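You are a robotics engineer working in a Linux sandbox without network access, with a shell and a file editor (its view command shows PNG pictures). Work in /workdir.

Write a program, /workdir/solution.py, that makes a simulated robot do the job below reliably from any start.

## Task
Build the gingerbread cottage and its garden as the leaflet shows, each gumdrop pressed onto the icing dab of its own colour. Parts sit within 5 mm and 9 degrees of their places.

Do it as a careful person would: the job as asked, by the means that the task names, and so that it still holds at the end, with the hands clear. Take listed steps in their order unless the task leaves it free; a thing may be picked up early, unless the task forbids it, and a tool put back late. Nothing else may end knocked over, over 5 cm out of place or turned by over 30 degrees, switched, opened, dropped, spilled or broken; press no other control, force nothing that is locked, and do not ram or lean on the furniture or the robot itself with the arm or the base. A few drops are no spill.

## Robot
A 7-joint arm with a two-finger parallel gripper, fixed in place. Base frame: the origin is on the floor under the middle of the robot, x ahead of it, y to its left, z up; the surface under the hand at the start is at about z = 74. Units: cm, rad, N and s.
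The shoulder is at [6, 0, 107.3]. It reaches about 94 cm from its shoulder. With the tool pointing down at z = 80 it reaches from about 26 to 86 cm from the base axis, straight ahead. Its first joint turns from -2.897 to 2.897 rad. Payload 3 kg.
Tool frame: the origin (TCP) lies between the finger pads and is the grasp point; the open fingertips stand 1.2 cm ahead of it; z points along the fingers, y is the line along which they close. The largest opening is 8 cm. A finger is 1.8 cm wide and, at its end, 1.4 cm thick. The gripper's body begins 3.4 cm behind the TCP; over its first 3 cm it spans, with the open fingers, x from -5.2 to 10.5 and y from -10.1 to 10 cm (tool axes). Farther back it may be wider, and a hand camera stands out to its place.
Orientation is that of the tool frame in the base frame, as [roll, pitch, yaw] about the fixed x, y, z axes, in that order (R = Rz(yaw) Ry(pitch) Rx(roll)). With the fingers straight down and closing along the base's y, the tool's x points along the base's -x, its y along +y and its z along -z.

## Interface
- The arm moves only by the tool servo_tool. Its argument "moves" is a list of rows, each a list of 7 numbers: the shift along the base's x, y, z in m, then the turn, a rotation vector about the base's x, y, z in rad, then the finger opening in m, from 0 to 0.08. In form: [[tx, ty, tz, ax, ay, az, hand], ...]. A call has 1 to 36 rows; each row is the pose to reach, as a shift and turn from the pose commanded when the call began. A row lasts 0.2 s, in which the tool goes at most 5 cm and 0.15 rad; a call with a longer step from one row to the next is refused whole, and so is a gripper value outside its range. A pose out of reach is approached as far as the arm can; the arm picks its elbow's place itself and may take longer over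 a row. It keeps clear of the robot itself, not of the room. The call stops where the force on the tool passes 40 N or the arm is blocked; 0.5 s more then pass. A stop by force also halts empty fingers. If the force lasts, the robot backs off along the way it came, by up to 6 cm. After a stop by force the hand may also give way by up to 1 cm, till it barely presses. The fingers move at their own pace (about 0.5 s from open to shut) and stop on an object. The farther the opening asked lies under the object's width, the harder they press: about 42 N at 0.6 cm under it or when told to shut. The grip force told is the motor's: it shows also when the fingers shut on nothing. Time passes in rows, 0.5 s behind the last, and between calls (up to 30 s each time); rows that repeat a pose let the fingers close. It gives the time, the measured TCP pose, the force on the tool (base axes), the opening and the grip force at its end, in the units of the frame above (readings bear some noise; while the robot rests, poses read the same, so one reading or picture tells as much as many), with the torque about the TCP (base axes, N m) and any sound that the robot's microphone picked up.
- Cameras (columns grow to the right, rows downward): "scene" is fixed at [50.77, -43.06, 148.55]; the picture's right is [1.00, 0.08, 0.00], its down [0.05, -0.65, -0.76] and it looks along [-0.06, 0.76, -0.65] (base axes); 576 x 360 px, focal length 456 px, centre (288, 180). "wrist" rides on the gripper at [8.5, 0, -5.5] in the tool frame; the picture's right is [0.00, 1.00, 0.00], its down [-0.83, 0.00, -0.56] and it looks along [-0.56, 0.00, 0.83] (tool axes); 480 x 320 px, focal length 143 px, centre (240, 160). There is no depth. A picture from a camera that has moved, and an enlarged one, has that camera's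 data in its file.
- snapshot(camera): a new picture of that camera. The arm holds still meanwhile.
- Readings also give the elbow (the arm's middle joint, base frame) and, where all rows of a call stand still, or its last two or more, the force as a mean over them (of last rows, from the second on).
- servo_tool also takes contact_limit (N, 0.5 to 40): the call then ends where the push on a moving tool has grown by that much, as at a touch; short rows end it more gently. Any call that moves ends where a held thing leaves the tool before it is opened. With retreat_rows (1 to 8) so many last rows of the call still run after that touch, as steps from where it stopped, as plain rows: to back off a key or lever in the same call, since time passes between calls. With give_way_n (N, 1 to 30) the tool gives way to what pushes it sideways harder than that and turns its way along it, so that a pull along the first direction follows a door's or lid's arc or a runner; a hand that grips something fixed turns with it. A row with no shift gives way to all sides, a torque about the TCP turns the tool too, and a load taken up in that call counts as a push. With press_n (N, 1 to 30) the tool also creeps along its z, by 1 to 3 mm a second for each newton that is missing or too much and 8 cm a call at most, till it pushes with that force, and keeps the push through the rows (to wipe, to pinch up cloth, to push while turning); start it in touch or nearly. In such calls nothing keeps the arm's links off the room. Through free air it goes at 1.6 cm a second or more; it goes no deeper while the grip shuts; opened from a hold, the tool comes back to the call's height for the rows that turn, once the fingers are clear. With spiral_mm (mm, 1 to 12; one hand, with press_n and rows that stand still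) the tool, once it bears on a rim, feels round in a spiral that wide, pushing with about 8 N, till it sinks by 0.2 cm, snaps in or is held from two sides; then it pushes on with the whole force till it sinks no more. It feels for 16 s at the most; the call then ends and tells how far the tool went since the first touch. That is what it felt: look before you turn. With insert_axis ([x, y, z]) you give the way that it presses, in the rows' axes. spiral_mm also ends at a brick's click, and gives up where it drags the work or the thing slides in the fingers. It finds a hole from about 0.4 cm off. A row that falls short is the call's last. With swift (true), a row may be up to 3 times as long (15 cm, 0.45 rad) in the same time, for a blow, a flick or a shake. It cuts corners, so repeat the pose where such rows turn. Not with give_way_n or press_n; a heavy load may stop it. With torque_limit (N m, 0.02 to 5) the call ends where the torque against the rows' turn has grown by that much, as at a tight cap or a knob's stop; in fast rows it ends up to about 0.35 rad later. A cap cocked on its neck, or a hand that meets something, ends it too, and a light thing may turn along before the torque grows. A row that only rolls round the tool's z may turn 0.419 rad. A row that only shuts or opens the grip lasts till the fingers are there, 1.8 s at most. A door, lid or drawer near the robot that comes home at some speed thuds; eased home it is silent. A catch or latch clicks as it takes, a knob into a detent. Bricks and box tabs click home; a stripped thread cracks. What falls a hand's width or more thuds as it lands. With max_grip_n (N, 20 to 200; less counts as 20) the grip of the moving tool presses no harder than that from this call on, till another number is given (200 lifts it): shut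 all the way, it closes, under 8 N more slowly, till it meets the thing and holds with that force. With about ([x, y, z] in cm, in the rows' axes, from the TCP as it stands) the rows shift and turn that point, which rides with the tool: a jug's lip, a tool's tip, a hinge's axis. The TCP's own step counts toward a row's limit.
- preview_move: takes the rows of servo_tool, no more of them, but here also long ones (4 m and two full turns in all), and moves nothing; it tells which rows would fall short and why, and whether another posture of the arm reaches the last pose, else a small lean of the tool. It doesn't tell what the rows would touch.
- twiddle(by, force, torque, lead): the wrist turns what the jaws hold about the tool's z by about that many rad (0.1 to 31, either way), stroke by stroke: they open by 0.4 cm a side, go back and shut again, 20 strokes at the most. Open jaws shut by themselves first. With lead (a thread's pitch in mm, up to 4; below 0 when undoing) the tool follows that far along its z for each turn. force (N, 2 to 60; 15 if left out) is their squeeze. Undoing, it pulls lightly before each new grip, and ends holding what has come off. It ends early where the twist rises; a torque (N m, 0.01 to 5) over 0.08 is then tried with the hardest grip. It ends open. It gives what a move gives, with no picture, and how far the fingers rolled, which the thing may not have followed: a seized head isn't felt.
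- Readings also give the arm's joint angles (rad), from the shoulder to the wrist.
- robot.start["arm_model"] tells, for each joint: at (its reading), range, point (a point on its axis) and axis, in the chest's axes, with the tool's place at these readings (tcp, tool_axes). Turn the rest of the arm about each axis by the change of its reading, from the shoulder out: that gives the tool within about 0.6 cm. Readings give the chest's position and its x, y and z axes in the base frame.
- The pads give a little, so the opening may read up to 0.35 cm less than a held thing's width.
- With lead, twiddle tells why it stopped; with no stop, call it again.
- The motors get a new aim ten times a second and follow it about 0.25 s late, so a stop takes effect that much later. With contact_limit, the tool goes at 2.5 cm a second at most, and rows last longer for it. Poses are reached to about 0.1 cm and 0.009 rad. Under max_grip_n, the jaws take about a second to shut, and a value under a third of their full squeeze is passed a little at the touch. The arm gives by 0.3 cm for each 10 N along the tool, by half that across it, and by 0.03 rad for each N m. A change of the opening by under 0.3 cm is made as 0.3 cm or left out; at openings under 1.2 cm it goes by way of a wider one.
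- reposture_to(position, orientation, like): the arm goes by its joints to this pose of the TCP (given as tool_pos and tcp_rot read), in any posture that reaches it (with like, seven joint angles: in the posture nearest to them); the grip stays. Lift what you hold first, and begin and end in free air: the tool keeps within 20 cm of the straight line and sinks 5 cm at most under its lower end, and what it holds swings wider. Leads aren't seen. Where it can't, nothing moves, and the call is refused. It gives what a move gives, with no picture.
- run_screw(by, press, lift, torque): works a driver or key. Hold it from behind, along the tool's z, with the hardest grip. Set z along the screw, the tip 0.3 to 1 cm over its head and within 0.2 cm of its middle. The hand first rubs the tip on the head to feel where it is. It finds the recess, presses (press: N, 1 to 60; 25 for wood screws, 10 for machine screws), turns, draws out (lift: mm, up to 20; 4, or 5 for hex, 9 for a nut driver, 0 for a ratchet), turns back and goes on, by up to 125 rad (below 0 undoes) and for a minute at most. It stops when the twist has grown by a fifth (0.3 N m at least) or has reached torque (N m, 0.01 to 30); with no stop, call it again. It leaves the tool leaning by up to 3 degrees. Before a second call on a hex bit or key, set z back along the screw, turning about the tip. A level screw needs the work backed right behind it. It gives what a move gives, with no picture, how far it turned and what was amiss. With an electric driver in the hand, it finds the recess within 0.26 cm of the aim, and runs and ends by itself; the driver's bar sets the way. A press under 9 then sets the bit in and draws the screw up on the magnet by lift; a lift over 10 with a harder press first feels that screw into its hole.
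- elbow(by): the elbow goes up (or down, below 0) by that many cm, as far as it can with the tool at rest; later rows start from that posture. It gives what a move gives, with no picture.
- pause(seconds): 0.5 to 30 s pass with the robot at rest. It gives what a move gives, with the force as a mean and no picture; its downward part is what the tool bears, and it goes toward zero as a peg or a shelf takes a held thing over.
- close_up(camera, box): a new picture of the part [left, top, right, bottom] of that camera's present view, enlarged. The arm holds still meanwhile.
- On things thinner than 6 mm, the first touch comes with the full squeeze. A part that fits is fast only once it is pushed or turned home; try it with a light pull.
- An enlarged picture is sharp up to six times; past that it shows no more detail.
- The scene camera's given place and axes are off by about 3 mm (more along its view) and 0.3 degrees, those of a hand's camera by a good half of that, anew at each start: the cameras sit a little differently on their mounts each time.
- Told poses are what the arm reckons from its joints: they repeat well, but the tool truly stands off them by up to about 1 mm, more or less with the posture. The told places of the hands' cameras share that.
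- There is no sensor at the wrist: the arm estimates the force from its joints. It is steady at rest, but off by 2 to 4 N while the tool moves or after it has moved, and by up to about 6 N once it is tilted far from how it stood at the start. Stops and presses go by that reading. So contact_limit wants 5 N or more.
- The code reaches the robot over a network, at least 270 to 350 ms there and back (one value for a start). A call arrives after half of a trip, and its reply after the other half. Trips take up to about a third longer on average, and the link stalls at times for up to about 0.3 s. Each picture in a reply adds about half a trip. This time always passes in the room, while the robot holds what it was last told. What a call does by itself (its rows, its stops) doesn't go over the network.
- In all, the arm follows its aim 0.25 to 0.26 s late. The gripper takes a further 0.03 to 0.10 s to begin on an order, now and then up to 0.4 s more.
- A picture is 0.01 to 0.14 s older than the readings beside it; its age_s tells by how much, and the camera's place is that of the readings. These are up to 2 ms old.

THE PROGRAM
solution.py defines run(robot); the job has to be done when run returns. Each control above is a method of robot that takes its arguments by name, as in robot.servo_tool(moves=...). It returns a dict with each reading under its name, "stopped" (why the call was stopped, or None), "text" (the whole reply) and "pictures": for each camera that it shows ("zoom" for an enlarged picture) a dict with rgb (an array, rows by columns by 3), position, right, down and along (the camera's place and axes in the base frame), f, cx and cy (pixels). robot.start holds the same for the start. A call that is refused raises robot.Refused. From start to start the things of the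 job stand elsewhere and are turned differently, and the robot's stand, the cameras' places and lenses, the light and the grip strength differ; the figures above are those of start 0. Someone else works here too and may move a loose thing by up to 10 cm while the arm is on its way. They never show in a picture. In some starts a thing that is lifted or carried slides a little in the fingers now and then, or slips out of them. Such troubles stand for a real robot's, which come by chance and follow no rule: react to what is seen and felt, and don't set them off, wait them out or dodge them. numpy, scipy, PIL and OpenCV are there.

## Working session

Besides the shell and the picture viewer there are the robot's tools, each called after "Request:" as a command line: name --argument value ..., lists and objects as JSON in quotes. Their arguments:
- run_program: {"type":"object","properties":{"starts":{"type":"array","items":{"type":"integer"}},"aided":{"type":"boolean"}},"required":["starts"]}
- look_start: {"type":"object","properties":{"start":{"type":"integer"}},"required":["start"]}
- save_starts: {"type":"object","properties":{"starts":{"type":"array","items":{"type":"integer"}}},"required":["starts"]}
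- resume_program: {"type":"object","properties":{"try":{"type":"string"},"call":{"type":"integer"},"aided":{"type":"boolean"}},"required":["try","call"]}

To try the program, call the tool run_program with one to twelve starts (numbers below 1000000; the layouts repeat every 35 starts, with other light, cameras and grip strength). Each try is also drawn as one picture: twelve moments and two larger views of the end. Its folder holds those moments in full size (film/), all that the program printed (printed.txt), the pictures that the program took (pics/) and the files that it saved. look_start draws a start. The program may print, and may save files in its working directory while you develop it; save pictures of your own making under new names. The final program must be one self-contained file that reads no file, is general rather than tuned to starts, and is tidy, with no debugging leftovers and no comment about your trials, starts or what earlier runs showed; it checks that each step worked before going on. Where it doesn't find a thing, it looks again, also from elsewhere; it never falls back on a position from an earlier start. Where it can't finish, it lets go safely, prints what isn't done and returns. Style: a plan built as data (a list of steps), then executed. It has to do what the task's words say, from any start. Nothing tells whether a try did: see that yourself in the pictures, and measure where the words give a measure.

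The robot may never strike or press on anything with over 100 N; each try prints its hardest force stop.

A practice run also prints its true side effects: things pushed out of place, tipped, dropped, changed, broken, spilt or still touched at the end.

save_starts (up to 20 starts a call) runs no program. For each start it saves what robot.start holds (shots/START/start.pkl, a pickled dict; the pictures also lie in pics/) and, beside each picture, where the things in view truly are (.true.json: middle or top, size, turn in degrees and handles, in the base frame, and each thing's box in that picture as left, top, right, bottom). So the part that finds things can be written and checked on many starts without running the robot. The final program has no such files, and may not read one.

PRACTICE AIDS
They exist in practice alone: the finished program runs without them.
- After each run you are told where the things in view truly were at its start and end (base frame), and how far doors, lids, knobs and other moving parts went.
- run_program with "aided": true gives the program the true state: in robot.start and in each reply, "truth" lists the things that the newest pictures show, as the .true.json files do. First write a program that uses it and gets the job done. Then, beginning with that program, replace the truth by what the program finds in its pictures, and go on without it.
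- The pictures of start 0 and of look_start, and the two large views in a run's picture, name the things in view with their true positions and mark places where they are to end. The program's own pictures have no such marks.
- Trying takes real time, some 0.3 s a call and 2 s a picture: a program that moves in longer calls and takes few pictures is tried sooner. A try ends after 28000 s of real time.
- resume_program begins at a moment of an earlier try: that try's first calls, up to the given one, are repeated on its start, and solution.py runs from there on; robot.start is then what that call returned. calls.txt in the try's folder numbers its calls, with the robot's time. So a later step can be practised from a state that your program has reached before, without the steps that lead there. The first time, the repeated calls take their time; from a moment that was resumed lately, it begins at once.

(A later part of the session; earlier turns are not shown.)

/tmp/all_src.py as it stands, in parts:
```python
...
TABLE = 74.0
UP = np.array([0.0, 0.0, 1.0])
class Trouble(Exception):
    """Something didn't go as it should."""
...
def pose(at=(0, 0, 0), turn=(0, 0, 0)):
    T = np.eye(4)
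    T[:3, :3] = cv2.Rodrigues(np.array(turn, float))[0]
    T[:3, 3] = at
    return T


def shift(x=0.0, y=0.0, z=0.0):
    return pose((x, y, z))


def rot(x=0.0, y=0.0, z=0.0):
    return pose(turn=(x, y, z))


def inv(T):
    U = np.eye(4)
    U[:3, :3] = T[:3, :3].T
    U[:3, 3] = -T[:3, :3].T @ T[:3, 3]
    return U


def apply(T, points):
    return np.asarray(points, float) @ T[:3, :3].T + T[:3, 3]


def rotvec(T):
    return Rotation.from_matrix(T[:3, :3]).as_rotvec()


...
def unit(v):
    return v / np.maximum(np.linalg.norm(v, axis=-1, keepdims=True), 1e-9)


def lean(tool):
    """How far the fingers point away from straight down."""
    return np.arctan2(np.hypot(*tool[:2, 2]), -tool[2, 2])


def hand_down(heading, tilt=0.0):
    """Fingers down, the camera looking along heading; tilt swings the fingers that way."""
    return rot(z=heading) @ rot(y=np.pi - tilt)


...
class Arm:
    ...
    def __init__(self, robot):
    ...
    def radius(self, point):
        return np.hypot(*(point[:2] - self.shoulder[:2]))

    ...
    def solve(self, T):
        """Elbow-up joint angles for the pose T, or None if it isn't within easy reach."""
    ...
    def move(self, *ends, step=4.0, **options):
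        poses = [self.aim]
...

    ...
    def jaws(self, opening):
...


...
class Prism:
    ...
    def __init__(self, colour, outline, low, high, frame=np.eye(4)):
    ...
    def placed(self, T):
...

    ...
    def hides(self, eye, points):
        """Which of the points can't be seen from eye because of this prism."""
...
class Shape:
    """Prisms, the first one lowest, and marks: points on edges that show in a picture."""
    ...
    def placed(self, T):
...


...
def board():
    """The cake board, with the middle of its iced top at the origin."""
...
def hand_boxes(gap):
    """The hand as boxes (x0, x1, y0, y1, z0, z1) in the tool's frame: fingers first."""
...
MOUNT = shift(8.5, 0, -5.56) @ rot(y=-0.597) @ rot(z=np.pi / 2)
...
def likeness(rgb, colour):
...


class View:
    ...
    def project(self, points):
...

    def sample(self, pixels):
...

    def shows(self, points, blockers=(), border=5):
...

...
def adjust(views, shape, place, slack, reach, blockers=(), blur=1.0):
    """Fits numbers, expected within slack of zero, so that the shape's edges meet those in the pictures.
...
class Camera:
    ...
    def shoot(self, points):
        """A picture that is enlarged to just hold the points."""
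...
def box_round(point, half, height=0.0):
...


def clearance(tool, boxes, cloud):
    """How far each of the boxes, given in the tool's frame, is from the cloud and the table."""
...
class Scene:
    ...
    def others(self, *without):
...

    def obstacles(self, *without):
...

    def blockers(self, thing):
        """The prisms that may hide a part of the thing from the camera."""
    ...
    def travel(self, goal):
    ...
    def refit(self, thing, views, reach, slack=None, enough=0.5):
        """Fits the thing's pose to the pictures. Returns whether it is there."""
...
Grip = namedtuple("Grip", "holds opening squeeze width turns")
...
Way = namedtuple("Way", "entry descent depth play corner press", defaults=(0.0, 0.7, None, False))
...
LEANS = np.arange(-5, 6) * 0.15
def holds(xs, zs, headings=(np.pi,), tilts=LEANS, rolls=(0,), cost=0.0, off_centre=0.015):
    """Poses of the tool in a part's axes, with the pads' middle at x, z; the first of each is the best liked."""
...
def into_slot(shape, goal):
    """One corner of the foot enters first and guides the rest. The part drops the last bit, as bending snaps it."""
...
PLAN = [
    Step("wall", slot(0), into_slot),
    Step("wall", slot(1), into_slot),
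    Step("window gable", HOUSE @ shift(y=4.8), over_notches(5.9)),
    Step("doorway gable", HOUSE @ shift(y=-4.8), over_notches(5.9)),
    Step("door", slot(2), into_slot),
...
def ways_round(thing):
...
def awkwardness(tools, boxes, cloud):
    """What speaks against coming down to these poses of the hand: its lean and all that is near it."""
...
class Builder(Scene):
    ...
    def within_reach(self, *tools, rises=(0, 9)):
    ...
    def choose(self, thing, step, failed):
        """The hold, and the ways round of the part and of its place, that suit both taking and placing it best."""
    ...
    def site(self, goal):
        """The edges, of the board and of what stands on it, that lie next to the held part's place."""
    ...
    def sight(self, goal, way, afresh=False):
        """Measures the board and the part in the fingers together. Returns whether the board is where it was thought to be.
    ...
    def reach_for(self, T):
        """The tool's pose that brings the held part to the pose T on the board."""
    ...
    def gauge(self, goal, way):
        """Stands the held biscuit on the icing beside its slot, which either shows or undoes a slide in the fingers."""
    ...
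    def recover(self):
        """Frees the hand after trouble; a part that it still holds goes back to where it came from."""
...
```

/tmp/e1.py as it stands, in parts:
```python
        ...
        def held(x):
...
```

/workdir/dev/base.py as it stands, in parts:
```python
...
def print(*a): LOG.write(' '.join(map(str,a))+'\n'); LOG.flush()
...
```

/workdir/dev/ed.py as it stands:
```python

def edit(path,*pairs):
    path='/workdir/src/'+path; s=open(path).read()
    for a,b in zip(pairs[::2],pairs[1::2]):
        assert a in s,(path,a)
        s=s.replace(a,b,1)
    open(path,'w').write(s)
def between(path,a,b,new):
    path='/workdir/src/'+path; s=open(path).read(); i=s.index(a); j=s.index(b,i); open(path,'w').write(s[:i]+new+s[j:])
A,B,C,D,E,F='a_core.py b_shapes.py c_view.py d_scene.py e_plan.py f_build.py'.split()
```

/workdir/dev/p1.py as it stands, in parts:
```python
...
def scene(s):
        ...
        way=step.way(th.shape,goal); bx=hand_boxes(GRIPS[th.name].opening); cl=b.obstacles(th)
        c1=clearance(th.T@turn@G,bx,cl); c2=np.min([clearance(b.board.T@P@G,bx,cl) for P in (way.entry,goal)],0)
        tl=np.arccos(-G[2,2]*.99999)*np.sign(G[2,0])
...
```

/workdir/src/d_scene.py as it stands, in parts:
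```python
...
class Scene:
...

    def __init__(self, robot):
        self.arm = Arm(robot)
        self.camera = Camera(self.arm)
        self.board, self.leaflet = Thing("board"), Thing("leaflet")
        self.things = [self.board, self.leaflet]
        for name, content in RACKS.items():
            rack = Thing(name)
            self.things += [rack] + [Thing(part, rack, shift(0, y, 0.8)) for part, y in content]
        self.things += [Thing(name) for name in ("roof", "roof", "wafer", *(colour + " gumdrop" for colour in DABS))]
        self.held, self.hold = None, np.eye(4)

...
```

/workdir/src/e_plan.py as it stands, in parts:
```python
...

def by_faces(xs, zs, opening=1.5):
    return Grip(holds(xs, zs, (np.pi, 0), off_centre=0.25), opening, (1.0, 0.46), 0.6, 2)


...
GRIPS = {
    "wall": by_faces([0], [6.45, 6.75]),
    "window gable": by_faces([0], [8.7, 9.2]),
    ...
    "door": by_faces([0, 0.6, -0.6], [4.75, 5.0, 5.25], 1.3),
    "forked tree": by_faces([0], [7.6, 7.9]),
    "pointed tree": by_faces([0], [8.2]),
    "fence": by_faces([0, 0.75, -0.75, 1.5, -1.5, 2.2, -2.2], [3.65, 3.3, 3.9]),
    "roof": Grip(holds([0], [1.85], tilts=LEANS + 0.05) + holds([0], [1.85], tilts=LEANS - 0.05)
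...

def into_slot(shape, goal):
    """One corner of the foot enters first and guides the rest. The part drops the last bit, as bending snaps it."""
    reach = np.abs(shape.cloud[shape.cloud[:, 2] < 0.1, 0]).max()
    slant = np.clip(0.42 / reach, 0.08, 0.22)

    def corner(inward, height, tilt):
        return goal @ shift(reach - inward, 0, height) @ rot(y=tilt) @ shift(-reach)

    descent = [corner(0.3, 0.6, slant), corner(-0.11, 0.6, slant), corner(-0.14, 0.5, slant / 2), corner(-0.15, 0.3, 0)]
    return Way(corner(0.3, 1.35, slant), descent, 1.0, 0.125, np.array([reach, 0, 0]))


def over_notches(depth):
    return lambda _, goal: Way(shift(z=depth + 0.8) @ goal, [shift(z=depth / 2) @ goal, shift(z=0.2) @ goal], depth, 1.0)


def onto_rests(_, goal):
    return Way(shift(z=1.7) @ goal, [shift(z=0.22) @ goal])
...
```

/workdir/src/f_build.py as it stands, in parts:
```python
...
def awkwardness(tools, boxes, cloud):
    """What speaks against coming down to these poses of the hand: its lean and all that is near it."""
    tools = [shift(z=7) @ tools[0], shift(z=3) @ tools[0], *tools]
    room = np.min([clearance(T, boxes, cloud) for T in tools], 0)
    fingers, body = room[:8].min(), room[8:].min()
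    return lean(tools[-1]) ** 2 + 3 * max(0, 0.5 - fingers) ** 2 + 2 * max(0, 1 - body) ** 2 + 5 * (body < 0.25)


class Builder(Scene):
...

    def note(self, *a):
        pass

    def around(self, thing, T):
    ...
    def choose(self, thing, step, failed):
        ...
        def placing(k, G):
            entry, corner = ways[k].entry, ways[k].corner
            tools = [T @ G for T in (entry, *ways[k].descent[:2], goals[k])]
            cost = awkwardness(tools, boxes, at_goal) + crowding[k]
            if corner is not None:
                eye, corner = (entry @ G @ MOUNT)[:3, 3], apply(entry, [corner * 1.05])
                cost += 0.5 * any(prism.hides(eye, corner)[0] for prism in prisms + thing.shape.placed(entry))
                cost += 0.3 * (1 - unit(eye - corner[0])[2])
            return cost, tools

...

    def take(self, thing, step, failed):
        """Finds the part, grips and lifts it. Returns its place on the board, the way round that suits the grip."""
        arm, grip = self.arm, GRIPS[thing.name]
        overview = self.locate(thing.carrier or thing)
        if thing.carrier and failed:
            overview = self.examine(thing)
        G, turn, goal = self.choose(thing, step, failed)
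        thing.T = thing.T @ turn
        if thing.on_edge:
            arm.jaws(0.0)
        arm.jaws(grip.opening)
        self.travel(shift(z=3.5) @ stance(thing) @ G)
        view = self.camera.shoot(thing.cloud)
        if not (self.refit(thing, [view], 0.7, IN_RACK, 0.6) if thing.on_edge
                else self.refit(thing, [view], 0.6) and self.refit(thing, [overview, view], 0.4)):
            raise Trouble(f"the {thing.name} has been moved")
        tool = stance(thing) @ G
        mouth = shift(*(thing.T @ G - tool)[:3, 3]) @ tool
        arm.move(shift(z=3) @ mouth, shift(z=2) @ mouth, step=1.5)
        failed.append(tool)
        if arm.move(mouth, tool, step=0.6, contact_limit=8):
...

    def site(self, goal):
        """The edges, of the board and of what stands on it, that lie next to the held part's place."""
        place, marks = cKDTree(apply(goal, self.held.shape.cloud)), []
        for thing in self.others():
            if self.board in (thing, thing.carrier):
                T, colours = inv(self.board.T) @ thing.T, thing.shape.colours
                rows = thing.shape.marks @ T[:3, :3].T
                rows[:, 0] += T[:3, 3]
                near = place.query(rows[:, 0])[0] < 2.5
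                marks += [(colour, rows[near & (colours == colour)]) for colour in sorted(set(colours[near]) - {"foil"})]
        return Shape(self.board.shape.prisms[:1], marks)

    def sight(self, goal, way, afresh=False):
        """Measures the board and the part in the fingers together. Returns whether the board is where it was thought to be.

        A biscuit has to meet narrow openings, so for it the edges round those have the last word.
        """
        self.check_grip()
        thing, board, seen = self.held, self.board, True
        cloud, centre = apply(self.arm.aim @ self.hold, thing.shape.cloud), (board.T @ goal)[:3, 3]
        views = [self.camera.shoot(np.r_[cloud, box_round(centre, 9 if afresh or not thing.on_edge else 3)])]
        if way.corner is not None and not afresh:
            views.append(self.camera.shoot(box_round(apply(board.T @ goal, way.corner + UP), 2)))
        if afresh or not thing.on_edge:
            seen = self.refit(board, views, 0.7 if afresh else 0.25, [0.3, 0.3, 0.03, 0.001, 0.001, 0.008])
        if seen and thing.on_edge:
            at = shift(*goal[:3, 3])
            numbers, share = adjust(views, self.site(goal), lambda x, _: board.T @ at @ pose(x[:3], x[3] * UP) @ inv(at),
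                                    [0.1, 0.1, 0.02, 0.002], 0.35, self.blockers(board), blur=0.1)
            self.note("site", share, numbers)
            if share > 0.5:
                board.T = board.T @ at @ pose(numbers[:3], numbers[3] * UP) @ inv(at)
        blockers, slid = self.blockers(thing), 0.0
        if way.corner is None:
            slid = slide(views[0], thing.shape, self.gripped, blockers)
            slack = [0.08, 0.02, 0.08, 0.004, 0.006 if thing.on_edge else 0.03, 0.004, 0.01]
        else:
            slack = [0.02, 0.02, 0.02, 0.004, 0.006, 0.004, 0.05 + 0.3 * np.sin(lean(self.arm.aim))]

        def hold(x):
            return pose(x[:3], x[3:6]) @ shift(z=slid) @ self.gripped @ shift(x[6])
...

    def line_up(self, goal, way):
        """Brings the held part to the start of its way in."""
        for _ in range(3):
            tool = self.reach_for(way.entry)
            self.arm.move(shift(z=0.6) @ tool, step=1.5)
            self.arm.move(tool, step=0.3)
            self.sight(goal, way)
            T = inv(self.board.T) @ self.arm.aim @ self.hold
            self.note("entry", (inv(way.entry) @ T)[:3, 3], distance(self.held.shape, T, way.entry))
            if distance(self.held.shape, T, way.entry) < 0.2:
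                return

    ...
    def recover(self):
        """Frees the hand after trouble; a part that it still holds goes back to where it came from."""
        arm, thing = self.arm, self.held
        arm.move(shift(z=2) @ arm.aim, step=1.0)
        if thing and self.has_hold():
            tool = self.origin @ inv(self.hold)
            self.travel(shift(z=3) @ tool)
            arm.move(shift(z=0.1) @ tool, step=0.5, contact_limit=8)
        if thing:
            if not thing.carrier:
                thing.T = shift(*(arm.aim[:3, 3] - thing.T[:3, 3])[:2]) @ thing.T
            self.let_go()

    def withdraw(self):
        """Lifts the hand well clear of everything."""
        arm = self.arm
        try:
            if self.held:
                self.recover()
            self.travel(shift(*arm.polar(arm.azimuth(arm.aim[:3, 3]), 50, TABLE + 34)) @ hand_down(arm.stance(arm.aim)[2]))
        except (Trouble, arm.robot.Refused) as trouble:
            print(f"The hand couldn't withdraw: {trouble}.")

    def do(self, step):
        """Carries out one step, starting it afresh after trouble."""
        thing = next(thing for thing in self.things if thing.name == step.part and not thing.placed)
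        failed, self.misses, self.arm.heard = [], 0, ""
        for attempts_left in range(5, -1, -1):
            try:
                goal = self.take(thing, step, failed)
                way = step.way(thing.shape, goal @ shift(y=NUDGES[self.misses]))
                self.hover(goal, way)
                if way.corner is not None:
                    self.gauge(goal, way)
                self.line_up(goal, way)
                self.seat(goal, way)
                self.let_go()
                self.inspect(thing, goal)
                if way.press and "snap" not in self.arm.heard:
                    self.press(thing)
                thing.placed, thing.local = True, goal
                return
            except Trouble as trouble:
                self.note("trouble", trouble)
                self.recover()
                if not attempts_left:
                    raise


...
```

```bash
cd /workdir/dev && cp -r ../src /tmp/src_045 && python3 - <<'E'
from ed import *
edit(E,'by_faces([0], [6.45, 6.75])','by_faces([0], [6.35])',
'''def by_faces(xs, zs, opening=1.5):
    return Grip(holds(xs, zs, (np.pi, 0), off_centre=0.25), opening''','''def by_faces(xs, zs, opening=1.5, ends=()):
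    options = holds(xs, zs, (np.pi, 0), off_centre=0.25) + holds(ends, zs[:1], (np.pi, 0), LEANS / 3, off_centre=0.25)
    return Grip(options, opening''',
'[3.65, 3.3, 3.9]),','[3.65, 3.3, 3.9], ends=[2.8, -2.8]),',
'by_faces([0], [7.6, 7.9])','by_faces([0], [7.2, 7.6])')
between(E,'def into_slot','def over_notches','''def into_slot(shape, goal):
    """One corner of the foot enters first and is pushed against the slot's end, which guides the other corner in.

    The part drops the last bit, as bending snaps it.
    """
    reach = np.abs(shape.cloud[shape.cloud[:, 2] < 0.1, 0]).max()
    slant = np.clip(0.42 / reach, 0.08, 0.22)

    def corner(inward, height, tilt):
        return goal @ shift(reach - inward, 0, height) @ rot(y=tilt) @ shift(-reach)

    descent = [corner(0.3, 0.6, slant), corner(-0.2, 0.6, slant), corner(-0.25, 0.55, 0.65 * slant),
               corner(-0.3, 0.45, 0.3 * slant), goal @ shift(0.3, 0, 0.33) @ rot(y=-0.12 / shape.high[2])]
    return Way(corner(0.3, 1.35, slant), descent, 1.0, 0.125, np.array([reach, 0, 0]))


''')
edit(F,"+ 5 * (body < 0.25)","+ 3 * (body < 0.22) + 20 * (body < 0.1)",
'''tools = [T @ G for T in (entry, *ways[k].descent[:2], goals[k])]''','''tools = [T @ G for T in (entry, *ways[k].descent[:2], ways[k].descent[-1])]''',
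'cost += 0.5 * any(','cost += 0.6 * any(',
'''        G, turn, goal = self.choose(thing, step, failed)
''','''        try:
            G, turn, goal = self.choose(thing, step, failed)
        except Trouble:
            if thing.carrier in self.draggable:
                self.make_room(thing.carrier)
            raise
''',
'''    def note(self, *a):
        pass
''','''    def __init__(self, robot):
        super().__init__(robot)
        self.draggable = [thing for thing in self.things if thing.name == "small rack"]
        self.gripped = self.origin = None
        self.misses = 0

    def note(self, *a):
        pass
''',
'''    def take(self, thing, step, failed):''','''    def better_places(self, rack):
        """Free places a little way off where the rack's biscuits are easier to get at, the best first."""
        arm, parts = self.arm, [thing for thing in self.others() if thing.carrier is rack]
        view, rest = self.camera.shoot(box_round(rack.T[:3, 3], 17)), self.obstacles(rack, *parts)
        tall, low = cKDTree(rest[rest[:, 2] > TABLE + 6, :2]), cKDTree(rest[rest[:, 2] < TABLE + 3, :2])
        ground = rack.T[:3, 3] + np.mgrid[-16:16:0.5, -16:16:0.5, 0:1].reshape(3, -1).T
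        ground = ground[view.shows(ground, self.blockers(rack) + rack.shape.placed(rack.T))]
        ground = ground[likeness(view.sample(view.project(ground)[None])[0], "table") < 0.1]

        def covered(T):
            return (np.abs(apply(inv(T), ground)[:, :2]) < rack.shape.high[:2] + 0.5).all(1)

        def bother(T):
            places = apply(T, [part.local[:3, 3] for part in parts])
            return sum(max(0, arm.radius(place) - 76) ** 2 + max(0, 13 - tall.query(place[:2])[0]) ** 2 for place in places)

        places = [shift(4.2 * np.cos(way), 4.2 * np.sin(way)) @ rack.T @ rot(z=turn)
                  for way in np.arange(16) * np.pi / 8 for turn in (0, 0.2, -0.2, 0.4, -0.4)]
        return sorted((T for T in places if bother(T) < bother(rack.T) and (covered(T) & ~covered(rack.T)).sum() < 6
                       and low.query(apply(T, rack.shape.cloud)[:, :2])[0].min() > 0.9), key=bother)

    def make_room(self, rack):
        """Drags a rack, just once and not far, by one of its ends."""
        arm, boxes, cloud = self.arm, hand_boxes(8.0), self.obstacles(rack)
        self.draggable.remove(rack)
        grips = [shift(0, y, 2.2) @ hand_down(heading, tilt)
                 for y in (7.2, -7.2) for heading in (np.pi / 2, -np.pi / 2) for tilt in LEANS]
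        grips = sorted(grips, key=lambda G: awkwardness([rack.T @ G], boxes, cloud))
        rest = self.obstacles(rack, *(thing for thing in self.things if thing.carrier is rack))
        for T, G in itertools.product(self.better_places(rack), grips):
            if awkwardness([rack.T @ G], boxes, cloud) + awkwardness([T @ G], boxes, rest) < 3 and self.within_reach(rack.T @ G, T @ G):
                arm.jaws(8.0)
                self.travel(shift(z=4) @ rack.T @ G)
                self.refit(rack, [self.camera.shoot(rack.cloud)], 0.5)
                self.note("drag", (inv(rack.T) @ T)[:3, 3], rotvec(inv(rack.T) @ T), G[:3, 3], lean(G))
                if not arm.move(shift(z=2) @ rack.T @ G, rack.T @ G, step=0.6, contact_limit=8):
                    arm.jaws(7.2)
                    arm.move(T @ G, step=0.4, contact_limit=12)
                    rack.T = arm.aim @ inv(G)
                    arm.jaws(8.0)
                arm.move(shift(z=4) @ arm.aim, step=1.2)
                return

    def take(self, thing, step, failed):''')
between(F,'    def site(self, goal):','    def sight(','''    def sites(self, goal, way):
        """The edges that the held biscuit has to meet: those of its slot, or of each biscuit that it locks into."""
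        place, built = cKDTree(apply(goal, self.held.shape.cloud)), [other for other in self.others() if other.carrier is self.board]
        for thing in built if way.corner is None else [self.board]:
            T, colours = inv(self.board.T) @ thing.T, thing.shape.colours
            rows = thing.shape.marks @ T[:3, :3].T
            rows[:, 0] += T[:3, 3]
            near = (place.query(rows[:, 0])[0] < 1.9) & (colours != "foil")
            if near.any():
                yield Shape(self.board.shape.prisms[:1], [(colour, rows[near & (colours == colour)]) for colour in set(colours[near])])

''')
between(F,'            numbers, share = adjust(views, self.site(goal)','        blockers, slid =','''            fits = [adjust(views, site, lambda x, _: board.T @ at @ pose(x[:3], x[3] * UP) @ inv(at),
                           [0.1, 0.1, 0.02, 0.002], 0.35, self.blockers(board), blur=0.1) for site in self.sites(goal, way)]
            self.note("site", *(value for pair in fits for value in pair))
            numbers = np.mean([numbers for numbers, share in fits if share > 0.5] or np.zeros((1, 4)), 0)
            board.T = board.T @ at @ pose(numbers[:3], numbers[3] * UP) @ inv(at)
''')
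edit(F,'''    def line_up(self, goal, way):''','''    def peek(self, goal, way):
        """If the cottage hides the slot from the camera, draws the hand back for a look at it."""
        middle, entry = apply(self.board.T @ goal, [1.1 * UP]), self.reach_for(way.entry)
        away = unit((entry - entry @ MOUNT)[:3, 3] * (1 - UP))
        prisms = [prism for other in self.others() if other.carrier is self.board for prism in other.shape.placed(other.T)]
        for back in (0, 7, 9):
            tool = shift(*back * away + 1.5 * UP) @ entry
            if not any(prism.hides((tool @ MOUNT)[:3, 3], middle)[0] for prism in prisms):
                if back and self.within_reach(tool):
                    self.travel(tool)
                    self.sight(goal, way)
                return

    def line_up(self, goal, way):''',
'''                    self.gauge(goal, way)
''','''                    self.peek(goal, way)
                    self.gauge(goal, way)
''',
'''            tool = self.origin @ inv(self.hold)
            self.travel(shift(z=3) @ tool)
            arm.move(shift(z=0.1) @ tool, step=0.5, contact_limit=8)
''','''            tool = self.origin @ inv(self.hold)
            self.travel(shift(z=3) @ tool)
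            self.camera.shoot(apply(self.origin, thing.shape.cloud))
            arm.move(shift(z=1.6) @ tool, step=0.5)
            arm.move(shift(z=0.15) @ tool, step=0.3, contact_limit=8)
''',
'''                self.recover()
                if not attempts_left:
                    raise
''','''                self.recover()
                if "crash" in self.arm.heard:
                    raise Trouble("something broke") from trouble
                if not attempts_left:
                    raise
''',
'''                thing.placed, thing.local = True, goal
''','''                if "crash" in self.arm.heard:
                    raise Trouble("something broke")
                thing.placed, thing.local = True, goal
''')
E
sed -i 's/for P in (way.entry,goal)\]/for P in (way.entry,*way.descent)]/; s/f. x{G\[0,3\]:.1f}. if/f" x{apply(G,[0,0,.3])[0]:.1f} z{apply(G,[0,0,.3])[2]:.1f}" if/' p1.py; (python3 p1.py 20 18 0 27 > /tmp/p1a.txt 2>&1 &) ; python3 p1.py 31 19 29 9 ; sleep 5; cat /tmp/p1a.txt
```

```text
31(0.9): door[0.15far 0.1/0.5 0.4/1.1 x0.6 z5.2] the fence can't be reached r=73 rel=23 fence[-0.45 1.2/0.6 1.8/1.3 x0.8 z3.6] red g[0.30 0.5/3.0 0.8/0.5]
19(0.7): door[0.45far 0.1/0.9 0.3/0.4 x0.6 z5.2] fence[0.75far 0.9/3.0 1.8/1.1 x2.2 z3.6 t18] fence[0.30far 1.6/3.0 2.2/0.4 x0.8 z3.9 t17] red g[0.30 0.5/2.7 0.8/0.5]
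29(0.3): wall[-0.45 0.7/0.5 3.0/2.0] fence[0.30far 0.8/1.0 1.9/0.5 x0.8 z3.6 t10] fence[-0.30 1.3/2.3 1.9/0.7 x0.8 z3.6] red g[0.30 0.5/1.3 0.8/0.5] the green gumdrop can't be reached r=70 rel=-46
9(0.8): door[0.15far 0.0/0.5 0.4/1.1 x0.6 z5.2] fence[-0.30 0.8/2.7 1.9/0.5 x0.8 z3.6] fence[-0.30 1.3/1.7 1.9/0.7 x0.8 z3.6] red g[0.30 1.0/3.0 0.8/0.5]
20(1.0): the fence can't be reached r=59 rel=26 fence[-0.30 1.3/3.0 1.9/0.7 x0.8 z3.6] red g[0.30 0.4/1.2 0.8/0.5]
18(0.7): door[-0.00far 0.0/0.4 0.2/0.5 x0.6 z5.2] fence[0.05 0.9/3.0 2.1/0.6 x2.8 z3.6 t12] fence[-0.30 1.3/2.1 1.9/0.7 x0.8 z3.6] red g[0.30 0.5/3.0 0.8/0.5]
0(0.5): door[0.15far 0.1/0.5 0.4/1.1 x0.6 z5.2] fence[0.45 1.0/0.4 2.0/0.8 x-2.2 z3.9] fence[-0.45 0.3/1.1 2.1/1.2 x0.8 z3.9] the red gumdrop can't be reached r=72 rel=-147
27(0.8): wall[-0.45 0.7/0.5 3.0/2.3] the fence can't be reached r=65 rel=16 the fence can't be reached r=64 rel=13 red g[0.30 0.5/3.0 0.8/0.5]
```

```bash
cd /workdir/dev && cat > p5.py <<'E'
from p1 import *
s=int(sys.argv[1]); b=scene(s)
for step in PLAN[:10]:
    th=next(t for t in b.things if t.name==step.part and t.carrier is not b.board); th.carrier,th.local,th.placed=b.board,step.goal,True
th=[t for t in b.things if t.name=='fence'][0]; step=PLAN[10]; bx=hand_boxes(1.5); cl=b.obstacles(th)
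for k,t2 in enumerate(ways_round(th)):
    goal=b.board.T@step.goal@t2; way=step.way(th.shape,goal); sg=-1 if k==0 else 1
    for x in (2.2,2.8,3.1):
      for h in (0,np.pi):
        o=f'k{k} x{x} h{h:.0f}: '
        for tl in (-.1,0,.1,.2,.3):
            G=shift(sg*x,0,3.65)@hand_down(h,tl*(-sg if h==0 else sg))@shift(z=-.3)
            tools=[P@G for P in (way.entry,*way.descent)]
            c=[clearance(T,bx,cl)[8:].min() for T in tools]; q=[b.arm.solve(T) for T in tools]
            o+=f' {tl}: {min(c):.2f}@{np.argmin(c)} '+''.join('x' if v is None else '.' for v in q)+('' if b.within_reach(*tools,rises=(9,)) else 'R')
        print(o)
E
python3 p5.py 20; python3 p5.py 31
```

```text
k0 x2.2 h0:  -0.1: -1.11@2 ...... 0: -0.69@2 ...... 0.1: -0.53@2 .....xR 0.2: -0.11@2 ....xxR 0.3: 0.29@2 xxxxxxR
k0 x2.2 h3:  -0.1: -1.11@2 ...... 0: -0.69@2 ...... 0.1: -0.53@2 .....xR 0.2: -0.11@2 ...xxxR 0.3: 0.29@2 xxxxxxR
k0 x2.8 h0:  -0.1: -0.81@2 ...... 0: -0.37@2 ......R 0.1: 0.06@2 .....xR 0.2: 0.47@2 xx.xxxR 0.3: 0.86@2 xxxxxxR
k0 x2.8 h3:  -0.1: -0.81@2 ...... 0: -0.37@2 ......R 0.1: 0.06@2 .....xR 0.2: 0.47@2 xx.xxxR 0.3: 0.86@2 xxxxxxR
k0 x3.1 h0:  -0.1: -0.51@2 ...... 0: -0.07@2 ......R 0.1: 0.36@2 ....xxR 0.2: 0.77@2 xx.xxxR 0.3: 1.15@2 xxxxxxR
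k0 x3.1 h3:  -0.1: -0.51@2 ...... 0: -0.07@2 ......R 0.1: 0.36@2 ....xxR 0.2: 0.77@2 xx.xxxR 0.3: 1.15@2 xxxxxxR
k1 x2.2 h0:  -0.1: -0.09@5 ..x...R 0: 0.45@5 xxxx..R 0.1: 0.95@5 xxxxx.R 0.2: 1.36@5 xxxxxxR 0.3: 1.70@5 xxxxxxR
k1 x2.2 h3:  -0.1: -0.09@5 ......R 0: 0.45@5 xxxx..R 0.1: 0.95@5 xxxxx.R 0.2: 1.36@5 xxxxxxR 0.3: 1.70@5 xxxxxxR
k1 x2.8 h0:  -0.1: 0.26@5 xxx...R 0: 0.88@5 xxxxx.R 0.1: 1.38@5 xxxxxxR 0.2: 1.75@5 xxxxxxR 0.3: 2.07@5 xxxxxxR
k1 x2.8 h3:  -0.1: 0.26@5 xxx...R 0: 0.88@5 xxxxx.R 0.1: 1.38@5 xxxxxxR 0.2: 1.75@5 xxxxxxR 0.3: 2.07@5 xxxxxxR
k1 x3.1 h0:  -0.1: 0.45@5 xxx...R 0: 1.07@5 xxxxx.R 0.1: 1.58@5 xxxxxxR 0.2: 1.96@5 xxxxxxR 0.3: 2.16@5 xxxxxxR
k1 x3.1 h3:  -0.1: 0.45@5 xxx...R 0: 1.07@5 xxxxx.R 0.1: 1.58@5 xxxxxxR 0.2: 1.96@5 xxxxxxR 0.3: 2.16@5 xxxxxxR
k0 x2.2 h0:  -0.1: -1.11@2 ...... 0: -0.69@2 ...... 0.1: -0.53@2 .....xR 0.2: -0.60@5 ...xxxR 0.3: -1.26@5 xxxxxxR
k0 x2.2 h3:  -0.1: -1.11@2 ...... 0: -0.69@2 ...... 0.1: -0.53@2 .....xR 0.2: -0.11@2 ...xxxR 0.3: 0.29@2 xxxxxxR
k0 x2.8 h0:  -0.1: -0.81@2 ...... 0: -0.37@2 ...... 0.1: -0.28@5 ....xxR 0.2: -1.07@5 xx.xxxR 0.3: -1.32@5 xxxxxxR
k0 x2.8 h3:  -0.1: -0.81@2 ...... 0: -0.37@2 ...... 0.1: 0.06@2 ....xxR 0.2: 0.47@2 xx.xxxR 0.3: 0.86@2 xxxxxxR
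k0 x3.1 h0:  -0.1: -0.51@2 ...... 0: -0.07@2 .....x 0.1: -0.58@5 ....xxR 0.2: -1.22@5 xxxxxxR 0.3: -1.32@5 xxxxxxR
k0 x3.1 h3:  -0.1: -0.51@2 ...... 0: -0.07@2 .....x 0.1: 0.36@2 ....xxR 0.2: 0.77@2 xxxxxxR 0.3: 1.15@2 xxxxxxR
k1 x2.2 h0:  -0.1: -0.09@5 ..x... 0: 0.45@5 xxxxx.R 0.1: 0.95@5 xxxxxxR 0.2: 1.36@5 xxxxxxR 0.3: 1.14@2 xxxxxxR
k1 x2.2 h3:  -0.1: -0.09@5 ..x... 0: -0.61@2 xxxxx.R 0.1: -1.22@2 xxxxxxR 0.2: -1.32@2 xxxxxxR 0.3: -1.42@1 xxxxxxR
k1 x2.8 h0:  -0.1: 0.26@5 xxx...R 0: 0.88@5 xxxxx.R 0.1: 1.38@5 xxxxxxR 0.2: 1.74@2 xxxxxxR 0.3: 0.56@2 xxxxxxR
k1 x2.8 h3:  -0.1: -0.25@2 xxx...R 0: -0.86@2 xxxxx.R 0.1: -1.22@1 xxxxxxR 0.2: -1.32@1 xxxxxxR 0.3: -1.32@4 xxxxxxR
k1 x3.1 h0:  -0.1: 0.45@5 xxxx..R 0: 1.07@5 xxxxx.R 0.1: 1.58@5 xxxxxxR 0.2: 1.46@2 xxxxxxR 0.3: 0.28@2 xxxxxxR
k1 x3.1 h3:  -0.1: -0.55@2 xxxx..R 0: -1.13@2 xxxxx.R 0.1: -1.22@2 xxxxxxR 0.2: -1.32@1 xxxxxxR 0.3: -1.27@0 xxxxxxR
```

```bash
cd /workdir && ls && wc -l src/* && cat mk.sh && cat src/a_core.py
```

```text
__pycache__
dev
mk.sh
pics
runs
shots
solution.py
src
start0
stats.py
  221 src/a_core.py
  177 src/b_shapes.py
  270 src/c_view.py
  263 src/d_scene.py
   95 src/e_plan.py
  407 src/f_build.py
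 1433 total
#!/bin/sh
cd /workdir; cat src/*.py dev/main.py $1 > solution.py; python3 -m py_compile solution.py && python3 -m pyflakes solution.py 2>/dev/null; true
import itertools
from collections import namedtuple

import cv2
import numpy as np
from scipy import ndimage
from scipy.spatial import cKDTree
from scipy.spatial.transform import Rotation

TABLE = 74.0
UP = np.array([0.0, 0.0, 1.0])


class Trouble(Exception):
    """Something didn't go as it should."""


# ------------------------------------------------------------------ poses (4 x 4, cm)

def pose(at=(0, 0, 0), turn=(0, 0, 0)):
    T = np.eye(4)
    T[:3, :3] = cv2.Rodrigues(np.array(turn, float))[0]
    T[:3, 3] = at
    return T


def shift(x=0.0, y=0.0, z=0.0):
    return pose((x, y, z))


def rot(x=0.0, y=0.0, z=0.0):
    return pose(turn=(x, y, z))


def inv(T):
    U = np.eye(4)
    U[:3, :3] = T[:3, :3].T
    U[:3, 3] = -T[:3, :3].T @ T[:3, 3]
    return U


def apply(T, points):
    return np.asarray(points, float) @ T[:3, :3].T + T[:3, 3]


def rotvec(T):
    return Rotation.from_matrix(T[:3, :3]).as_rotvec()


def yaw_of(T):
    return np.arctan2(T[1, 0], T[0, 0])


def wrap(angle):
    return (angle + np.pi) % (2 * np.pi) - np.pi


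def unit(v):
    return v / np.maximum(np.linalg.norm(v, axis=-1, keepdims=True), 1e-9)


def lean(tool):
    """How far the fingers point away from straight down."""
    return np.arctan2(np.hypot(*tool[:2, 2]), -tool[2, 2])


def hand_down(heading, tilt=0.0):
    """Fingers down, the camera looking along heading; tilt swings the fingers that way."""
    return rot(z=heading) @ rot(y=np.pi - tilt)


# ------------------------------------------------------------------ the arm

class Arm:
    """Kinematics and motion. Keeps the commanded pose, from which the rows count."""

    def __init__(self, robot):
        self.robot = robot
        start, model = robot.start, robot.start["arm_model"]
        chest = shift(*start["chest position"])
        chest[:3, :3] = np.array(start["chest axes"]).T
        self.points = apply(chest, model["point"])
        self.axes = unit(np.array(model["axis"]) @ chest[:3, :3].T)
        self.zero = np.array(model["at"])
        self.limits = np.array(model["range"])
        self.shoulder = self.points[0]
        self.read(start)
        self.home = self.tool.copy()
        self.aim = self.tool.copy()
        self.opening = 8.0
        self.heard = ""
        self.trust = 0.0

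    def read(self, reply):
        self.reply = reply
        self.tool = shift(*reply["tool_pos"])
        self.tool[:3, :3] = Rotation.from_euler("xyz", reply["tcp_rot"]).as_matrix()
        self.joints = np.array(reply["joint angles"])
        self.force = np.array(reply["contact_force"])
        self.gap, self.grip_force = reply["finger_gap"], reply["finger_force"]

    def rebase(self, seen):
        """Brings the commanded pose in line with the finer pose that comes with a picture."""
        position = self.trust * self.aim[:3, 3] + (1 - self.trust) * seen[:3, 3]
        self.aim = seen.copy()
        self.aim[:3, 3] = position
        self.trust = 0.4

    def azimuth(self, point):
        return np.arctan2(point[1] - self.shoulder[1], point[0] - self.shoulder[0])

    def radius(self, point):
        return np.hypot(*(point[:2] - self.shoulder[:2]))

    def polar(self, azimuth, radius, z):
        return np.array([*(self.shoulder[:2] + radius * np.array([np.cos(azimuth), np.sin(azimuth)])), z])

    def forward(self, q):
        """The tool's pose, the joints' points and their axes at the angles q."""
        T, points, axes = np.eye(4), [], []
        for point, axis, angle in zip(self.points, self.axes, q - self.zero):
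            points.append(apply(T, point))
            axes.append(T[:3, :3] @ axis)
            step = pose(turn=axis * angle)
            step[:3, 3] = point - step[:3, :3] @ point
            T = T @ step
        return T @ self.home, np.array(points), np.array(axes)

    def solve(self, T):
        """Elbow-up joint angles for the pose T, or None if it isn't within easy reach."""
        azimuth = self.azimuth(T[:3, 3])
        middle = self.limits[6].mean()
        roll = middle + wrap(azimuth - np.arctan2(-T[0, 1], T[1, 1]) - middle)
        q = np.array([azimuth, 0.5, 0.0, 1.6, 0.0, 1.0, roll])
        low, high = self.limits[:, 0] + 0.12, self.limits[:, 1] - 0.12
        low[3] = 0.65
        for _ in range(40):
            now, points, axes = self.forward(q)
            error = np.r_[T[:3, 3] - now[:3, 3], 30 * rotvec(T @ inv(now))]
            if np.abs(error).max() < 0.05:
                q[6] = middle + wrap(q[6] - middle)
                return q if low[6] < q[6] < high[6] else None
            J = np.c_[np.cross(axes, now[:3, 3] - points), 30 * axes].T
            step = J.T @ np.linalg.solve(J @ J.T + 2 * np.eye(6), error)
            q += step * min(1, 0.5 / np.abs(step).max())
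            q[:6] = np.clip(q[:6], low[:6], high[:6])
        return None

    def line(self, start, end, step=4.0, swing=0.13):
        """Poses along the straight way from start to end."""
        way, turn = end[:3, 3] - start[:3, 3], rotvec(end @ inv(start))
        count = int(max(1, np.ceil(np.linalg.norm(way) / step), np.ceil(np.linalg.norm(turn) / swing)))
        poses = []
        for share in np.arange(1, count + 1) / count:
            T = pose(turn=turn * share) @ start
            T[:3, 3] = start[:3, 3] + way * share
            poses.append(T)
        return poses

    def arc(self, start, end, joints, inward):
        """Poses round the shoulder from start to end, rolling the way that leads to the joint angles."""
        (a, lean_a, heading_a), (b, lean_b, heading_b) = (self.stance(T) for T in (start, end))
        b[0] = a[0] + wrap(b[0] - a[0])
        likely = b[0] - a[0] - (0 if joints is None else joints[6] - self.joints[6])
        spin = likely + wrap(heading_b - heading_a - likely)
        length = np.linalg.norm((b - a) * [max(a[1], b[1]), 1, 1]) + 3 * inward
        turning = abs(spin) + np.linalg.norm(lean_b - lean_a) + abs(b[0] - a[0] - spin) * max(lean(start), lean(end))
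        count = int(np.ceil(max(length / 3.6, turning / 0.125)))
        poses = []
        for share in [*(np.arange(count) + 0.5) / max(count, 1), 1]:
            azimuth, radius, z = a + (b - a) * share
            tip = rot(z=azimuth)[:3, :3] @ (lean_a + (lean_b - lean_a) * share)
            at = self.polar(azimuth, radius - inward * np.sin(np.pi * share), z)
            poses.append(pose(at, tip) @ hand_down(heading_a + spin * share))
        return poses

    def stance(self, T):
        """A pose as its azimuth, radius and height, the turn that tips it (in axes that turn with the azimuth), its heading."""
        tip = unit(np.cross(-UP, T[:3, 2])) * lean(T)
        azimuth = self.azimuth(T[:3, 3])
        return (np.array([azimuth, self.radius(T[:3, 3]), T[2, 3]]), rot(z=-azimuth)[:3, :3] @ tip,
                yaw_of(pose(turn=-tip) @ T) + np.pi)

    def follow(self, poses, **options):
        """Sends the poses as rows. Returns why the arm stopped, or None."""
        poses = list(poses)
        while poses:
            rows = []
            while poses and len(rows) < 36:
                turn = rotvec(poses[0] @ inv(self.aim))
                if rows and np.linalg.norm(turn) > 2.9:
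                    break
                last = poses.pop(0)
                rows.append([*(last[:3, 3] - self.aim[:3, 3]) / 100, *turn, self.opening / 100])
            self.read(self.robot.servo_tool(moves=[[float(v) for v in row] for row in rows], **options))
            self.heard += "".join(line for line in self.reply["text"].splitlines() if "heard" in line)
            astray = np.linalg.norm(self.tool[:3, 3] - last[:3, 3]) > 1.0 + 0.08 * np.linalg.norm(self.force)
            if self.reply["stopped"] or astray:
                self.aim, self.trust = self.tool.copy(), 0.0
                return self.reply["stopped"] or "fell short"
            if np.abs(last - self.aim).max() > 2:
                self.trust = 0.0
            self.aim = last
        return None

    def move(self, *ends, step=4.0, **options):
        poses = [self.aim]
        for end in ends:
            poses += self.line(poses[-1], end, step)
        return self.follow(poses[1:], **options)

    def raise_elbow(self):
        """Brings back an elbow that has wandered off sideways."""
        if abs(self.joints[2]) > 0.6:
            self.read(self.robot.elbow(by=30))
            self.aim, self.trust = self.tool.copy(), 0.0

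    def jaws(self, opening):
        self.opening = opening
        self.follow([self.aim])
        return self.gap
```

```bash
cd /workdir && cat src/e_plan.py
```

```text
# ------------------------------------------------------------------ the plan

Grip = namedtuple("Grip", "holds opening squeeze width turns")
# depth: how far the part sinks in; play: how far the hand may end short; corner: the one that enters a slot first
Way = namedtuple("Way", "entry descent depth play corner press", defaults=(0.0, 0.7, None, False))
Step = namedtuple("Step", "part goal way")

LEANS = np.arange(-5, 6) * 0.15


def holds(xs, zs, headings=(np.pi,), tilts=LEANS, rolls=(0,), cost=0.0, off_centre=0.015):
    """Poses of the tool in a part's axes, with the pads' middle at x, z; the first of each is the best liked."""
    return [(cost + off_centre * x ** 2 + 0.3 * abs(z - zs[0]) + 2 * abs(roll),
             shift(x, 0, z) @ hand_down(heading, tilt) @ rot(x=roll) @ shift(z=-0.3))
            for x, z, heading, tilt, roll in itertools.product(xs, zs, headings, tilts, rolls)]


def by_faces(xs, zs, opening=1.5, ends=()):
    options = holds(xs, zs, (np.pi, 0), off_centre=0.25) + holds(ends, zs[:1], (np.pi, 0), LEANS / 3, off_centre=0.25)
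    return Grip(options, opening, (1.0, 0.46), 0.6, 2)


# opening and squeeze: what the jaws are asked for in turn (a short last stroke spares a biscuit);
# width: of the part between them; turns: the ways round in which it is the same
GRIPS = {
    "wall": by_faces([0], [6.35]),
    "window gable": by_faces([0], [8.7, 9.2]),
    "doorway gable": by_faces([0], [8.7, 9.2]),
    "door": by_faces([0, 0.6, -0.6], [4.75, 5.0, 5.25], 1.3),
    "forked tree": by_faces([0], [7.2, 7.6]),
    "pointed tree": by_faces([0], [8.2]),
    "fence": by_faces([0, 0.75, -0.75, 1.5, -1.5, 2.2, -2.2], [3.65, 3.3, 3.9], ends=[2.8, -2.8]),
    "roof": Grip(holds([0], [1.85], tilts=LEANS + 0.05) + holds([0], [1.85], tilts=LEANS - 0.05)
                 + holds([0], [2.0], (np.pi / 2,), cost=0.3), 2.5, (1.44,), 1.66, 2),
    "wafer": Grip(holds([0, 2.5, -2.5, 4.5, -4.5], [1.12, 1.35], rolls=(0, 0.13, -0.13, 0.24, -0.24)), 2.4, (1.2,), 1.4, 2),
    **{colour + " gumdrop": Grip(holds([0], [1.42, 1.65]), 3.2, (1.75,), 2.0, 24) for colour in DABS},
}


def into_slot(shape, goal):
    """One corner of the foot enters first and is pushed against the slot's end, which guides the other corner in.

    The part drops the last bit, as bending snaps it.
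    """
    reach = np.abs(shape.cloud[shape.cloud[:, 2] < 0.1, 0]).max()
    slant = np.clip(0.42 / reach, 0.08, 0.22)

    def corner(inward, height, tilt):
        return goal @ shift(reach - inward, 0, height) @ rot(y=tilt) @ shift(-reach)

    descent = [corner(0.3, 0.6, slant), corner(-0.2, 0.6, slant), corner(-0.25, 0.55, 0.65 * slant),
               corner(-0.3, 0.45, 0.3 * slant), goal @ shift(0.3, 0, 0.33) @ rot(y=-0.12 / shape.high[2])]
    return Way(corner(0.3, 1.35, slant), descent, 1.0, 0.125, np.array([reach, 0, 0]))


def over_notches(depth):
    return lambda _, goal: Way(shift(z=depth + 0.8) @ goal, [shift(z=depth / 2) @ goal, shift(z=0.2) @ goal], depth, 1.0)


def onto_rests(_, goal):
    return Way(shift(z=1.7) @ goal, [shift(z=0.22) @ goal])


def onto_icing(_, goal):
    return Way(shift(z=1.2) @ goal, [shift(z=0.05) @ goal], press=True)


def slot(index):
    x, y, half_x, half_y = SLOTS[index]
    return shift(x, y, -1.0) @ rot(z=np.pi / 2 * (half_y > half_x))


def roof(side):
    """A panel on the gables' slopes, against the stops at the eaves."""
    return HOUSE @ rot(z=side) @ shift(6.56, 0, 4.48) @ rot(y=np.radians(40)) @ shift(-4.15)


HOUSE = shift(-4.5, 3.5)
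PLAN = [
    Step("wall", slot(0), into_slot),
    Step("wall", slot(1), into_slot),
    Step("window gable", HOUSE @ shift(y=4.8), over_notches(5.9)),
    Step("doorway gable", HOUSE @ shift(y=-4.8), over_notches(5.9)),
    Step("door", slot(2), into_slot),
    Step("roof", roof(0), onto_rests),
    Step("roof", roof(np.pi), onto_rests),
    Step("wafer", HOUSE @ shift(z=9.9) @ rot(z=np.pi / 2), onto_rests),
    Step("forked tree", slot(3), into_slot),
    Step("pointed tree", slot(3) @ shift(z=1.0) @ rot(z=np.pi / 2), over_notches(7.0)),
    Step("fence", slot(4), into_slot),
    Step("fence", slot(5), into_slot),
    *(Step(colour + " gumdrop", shift(*DABS[colour], 0.3), onto_icing) for colour in ("red", "yellow", "green", "purple")),
]
```

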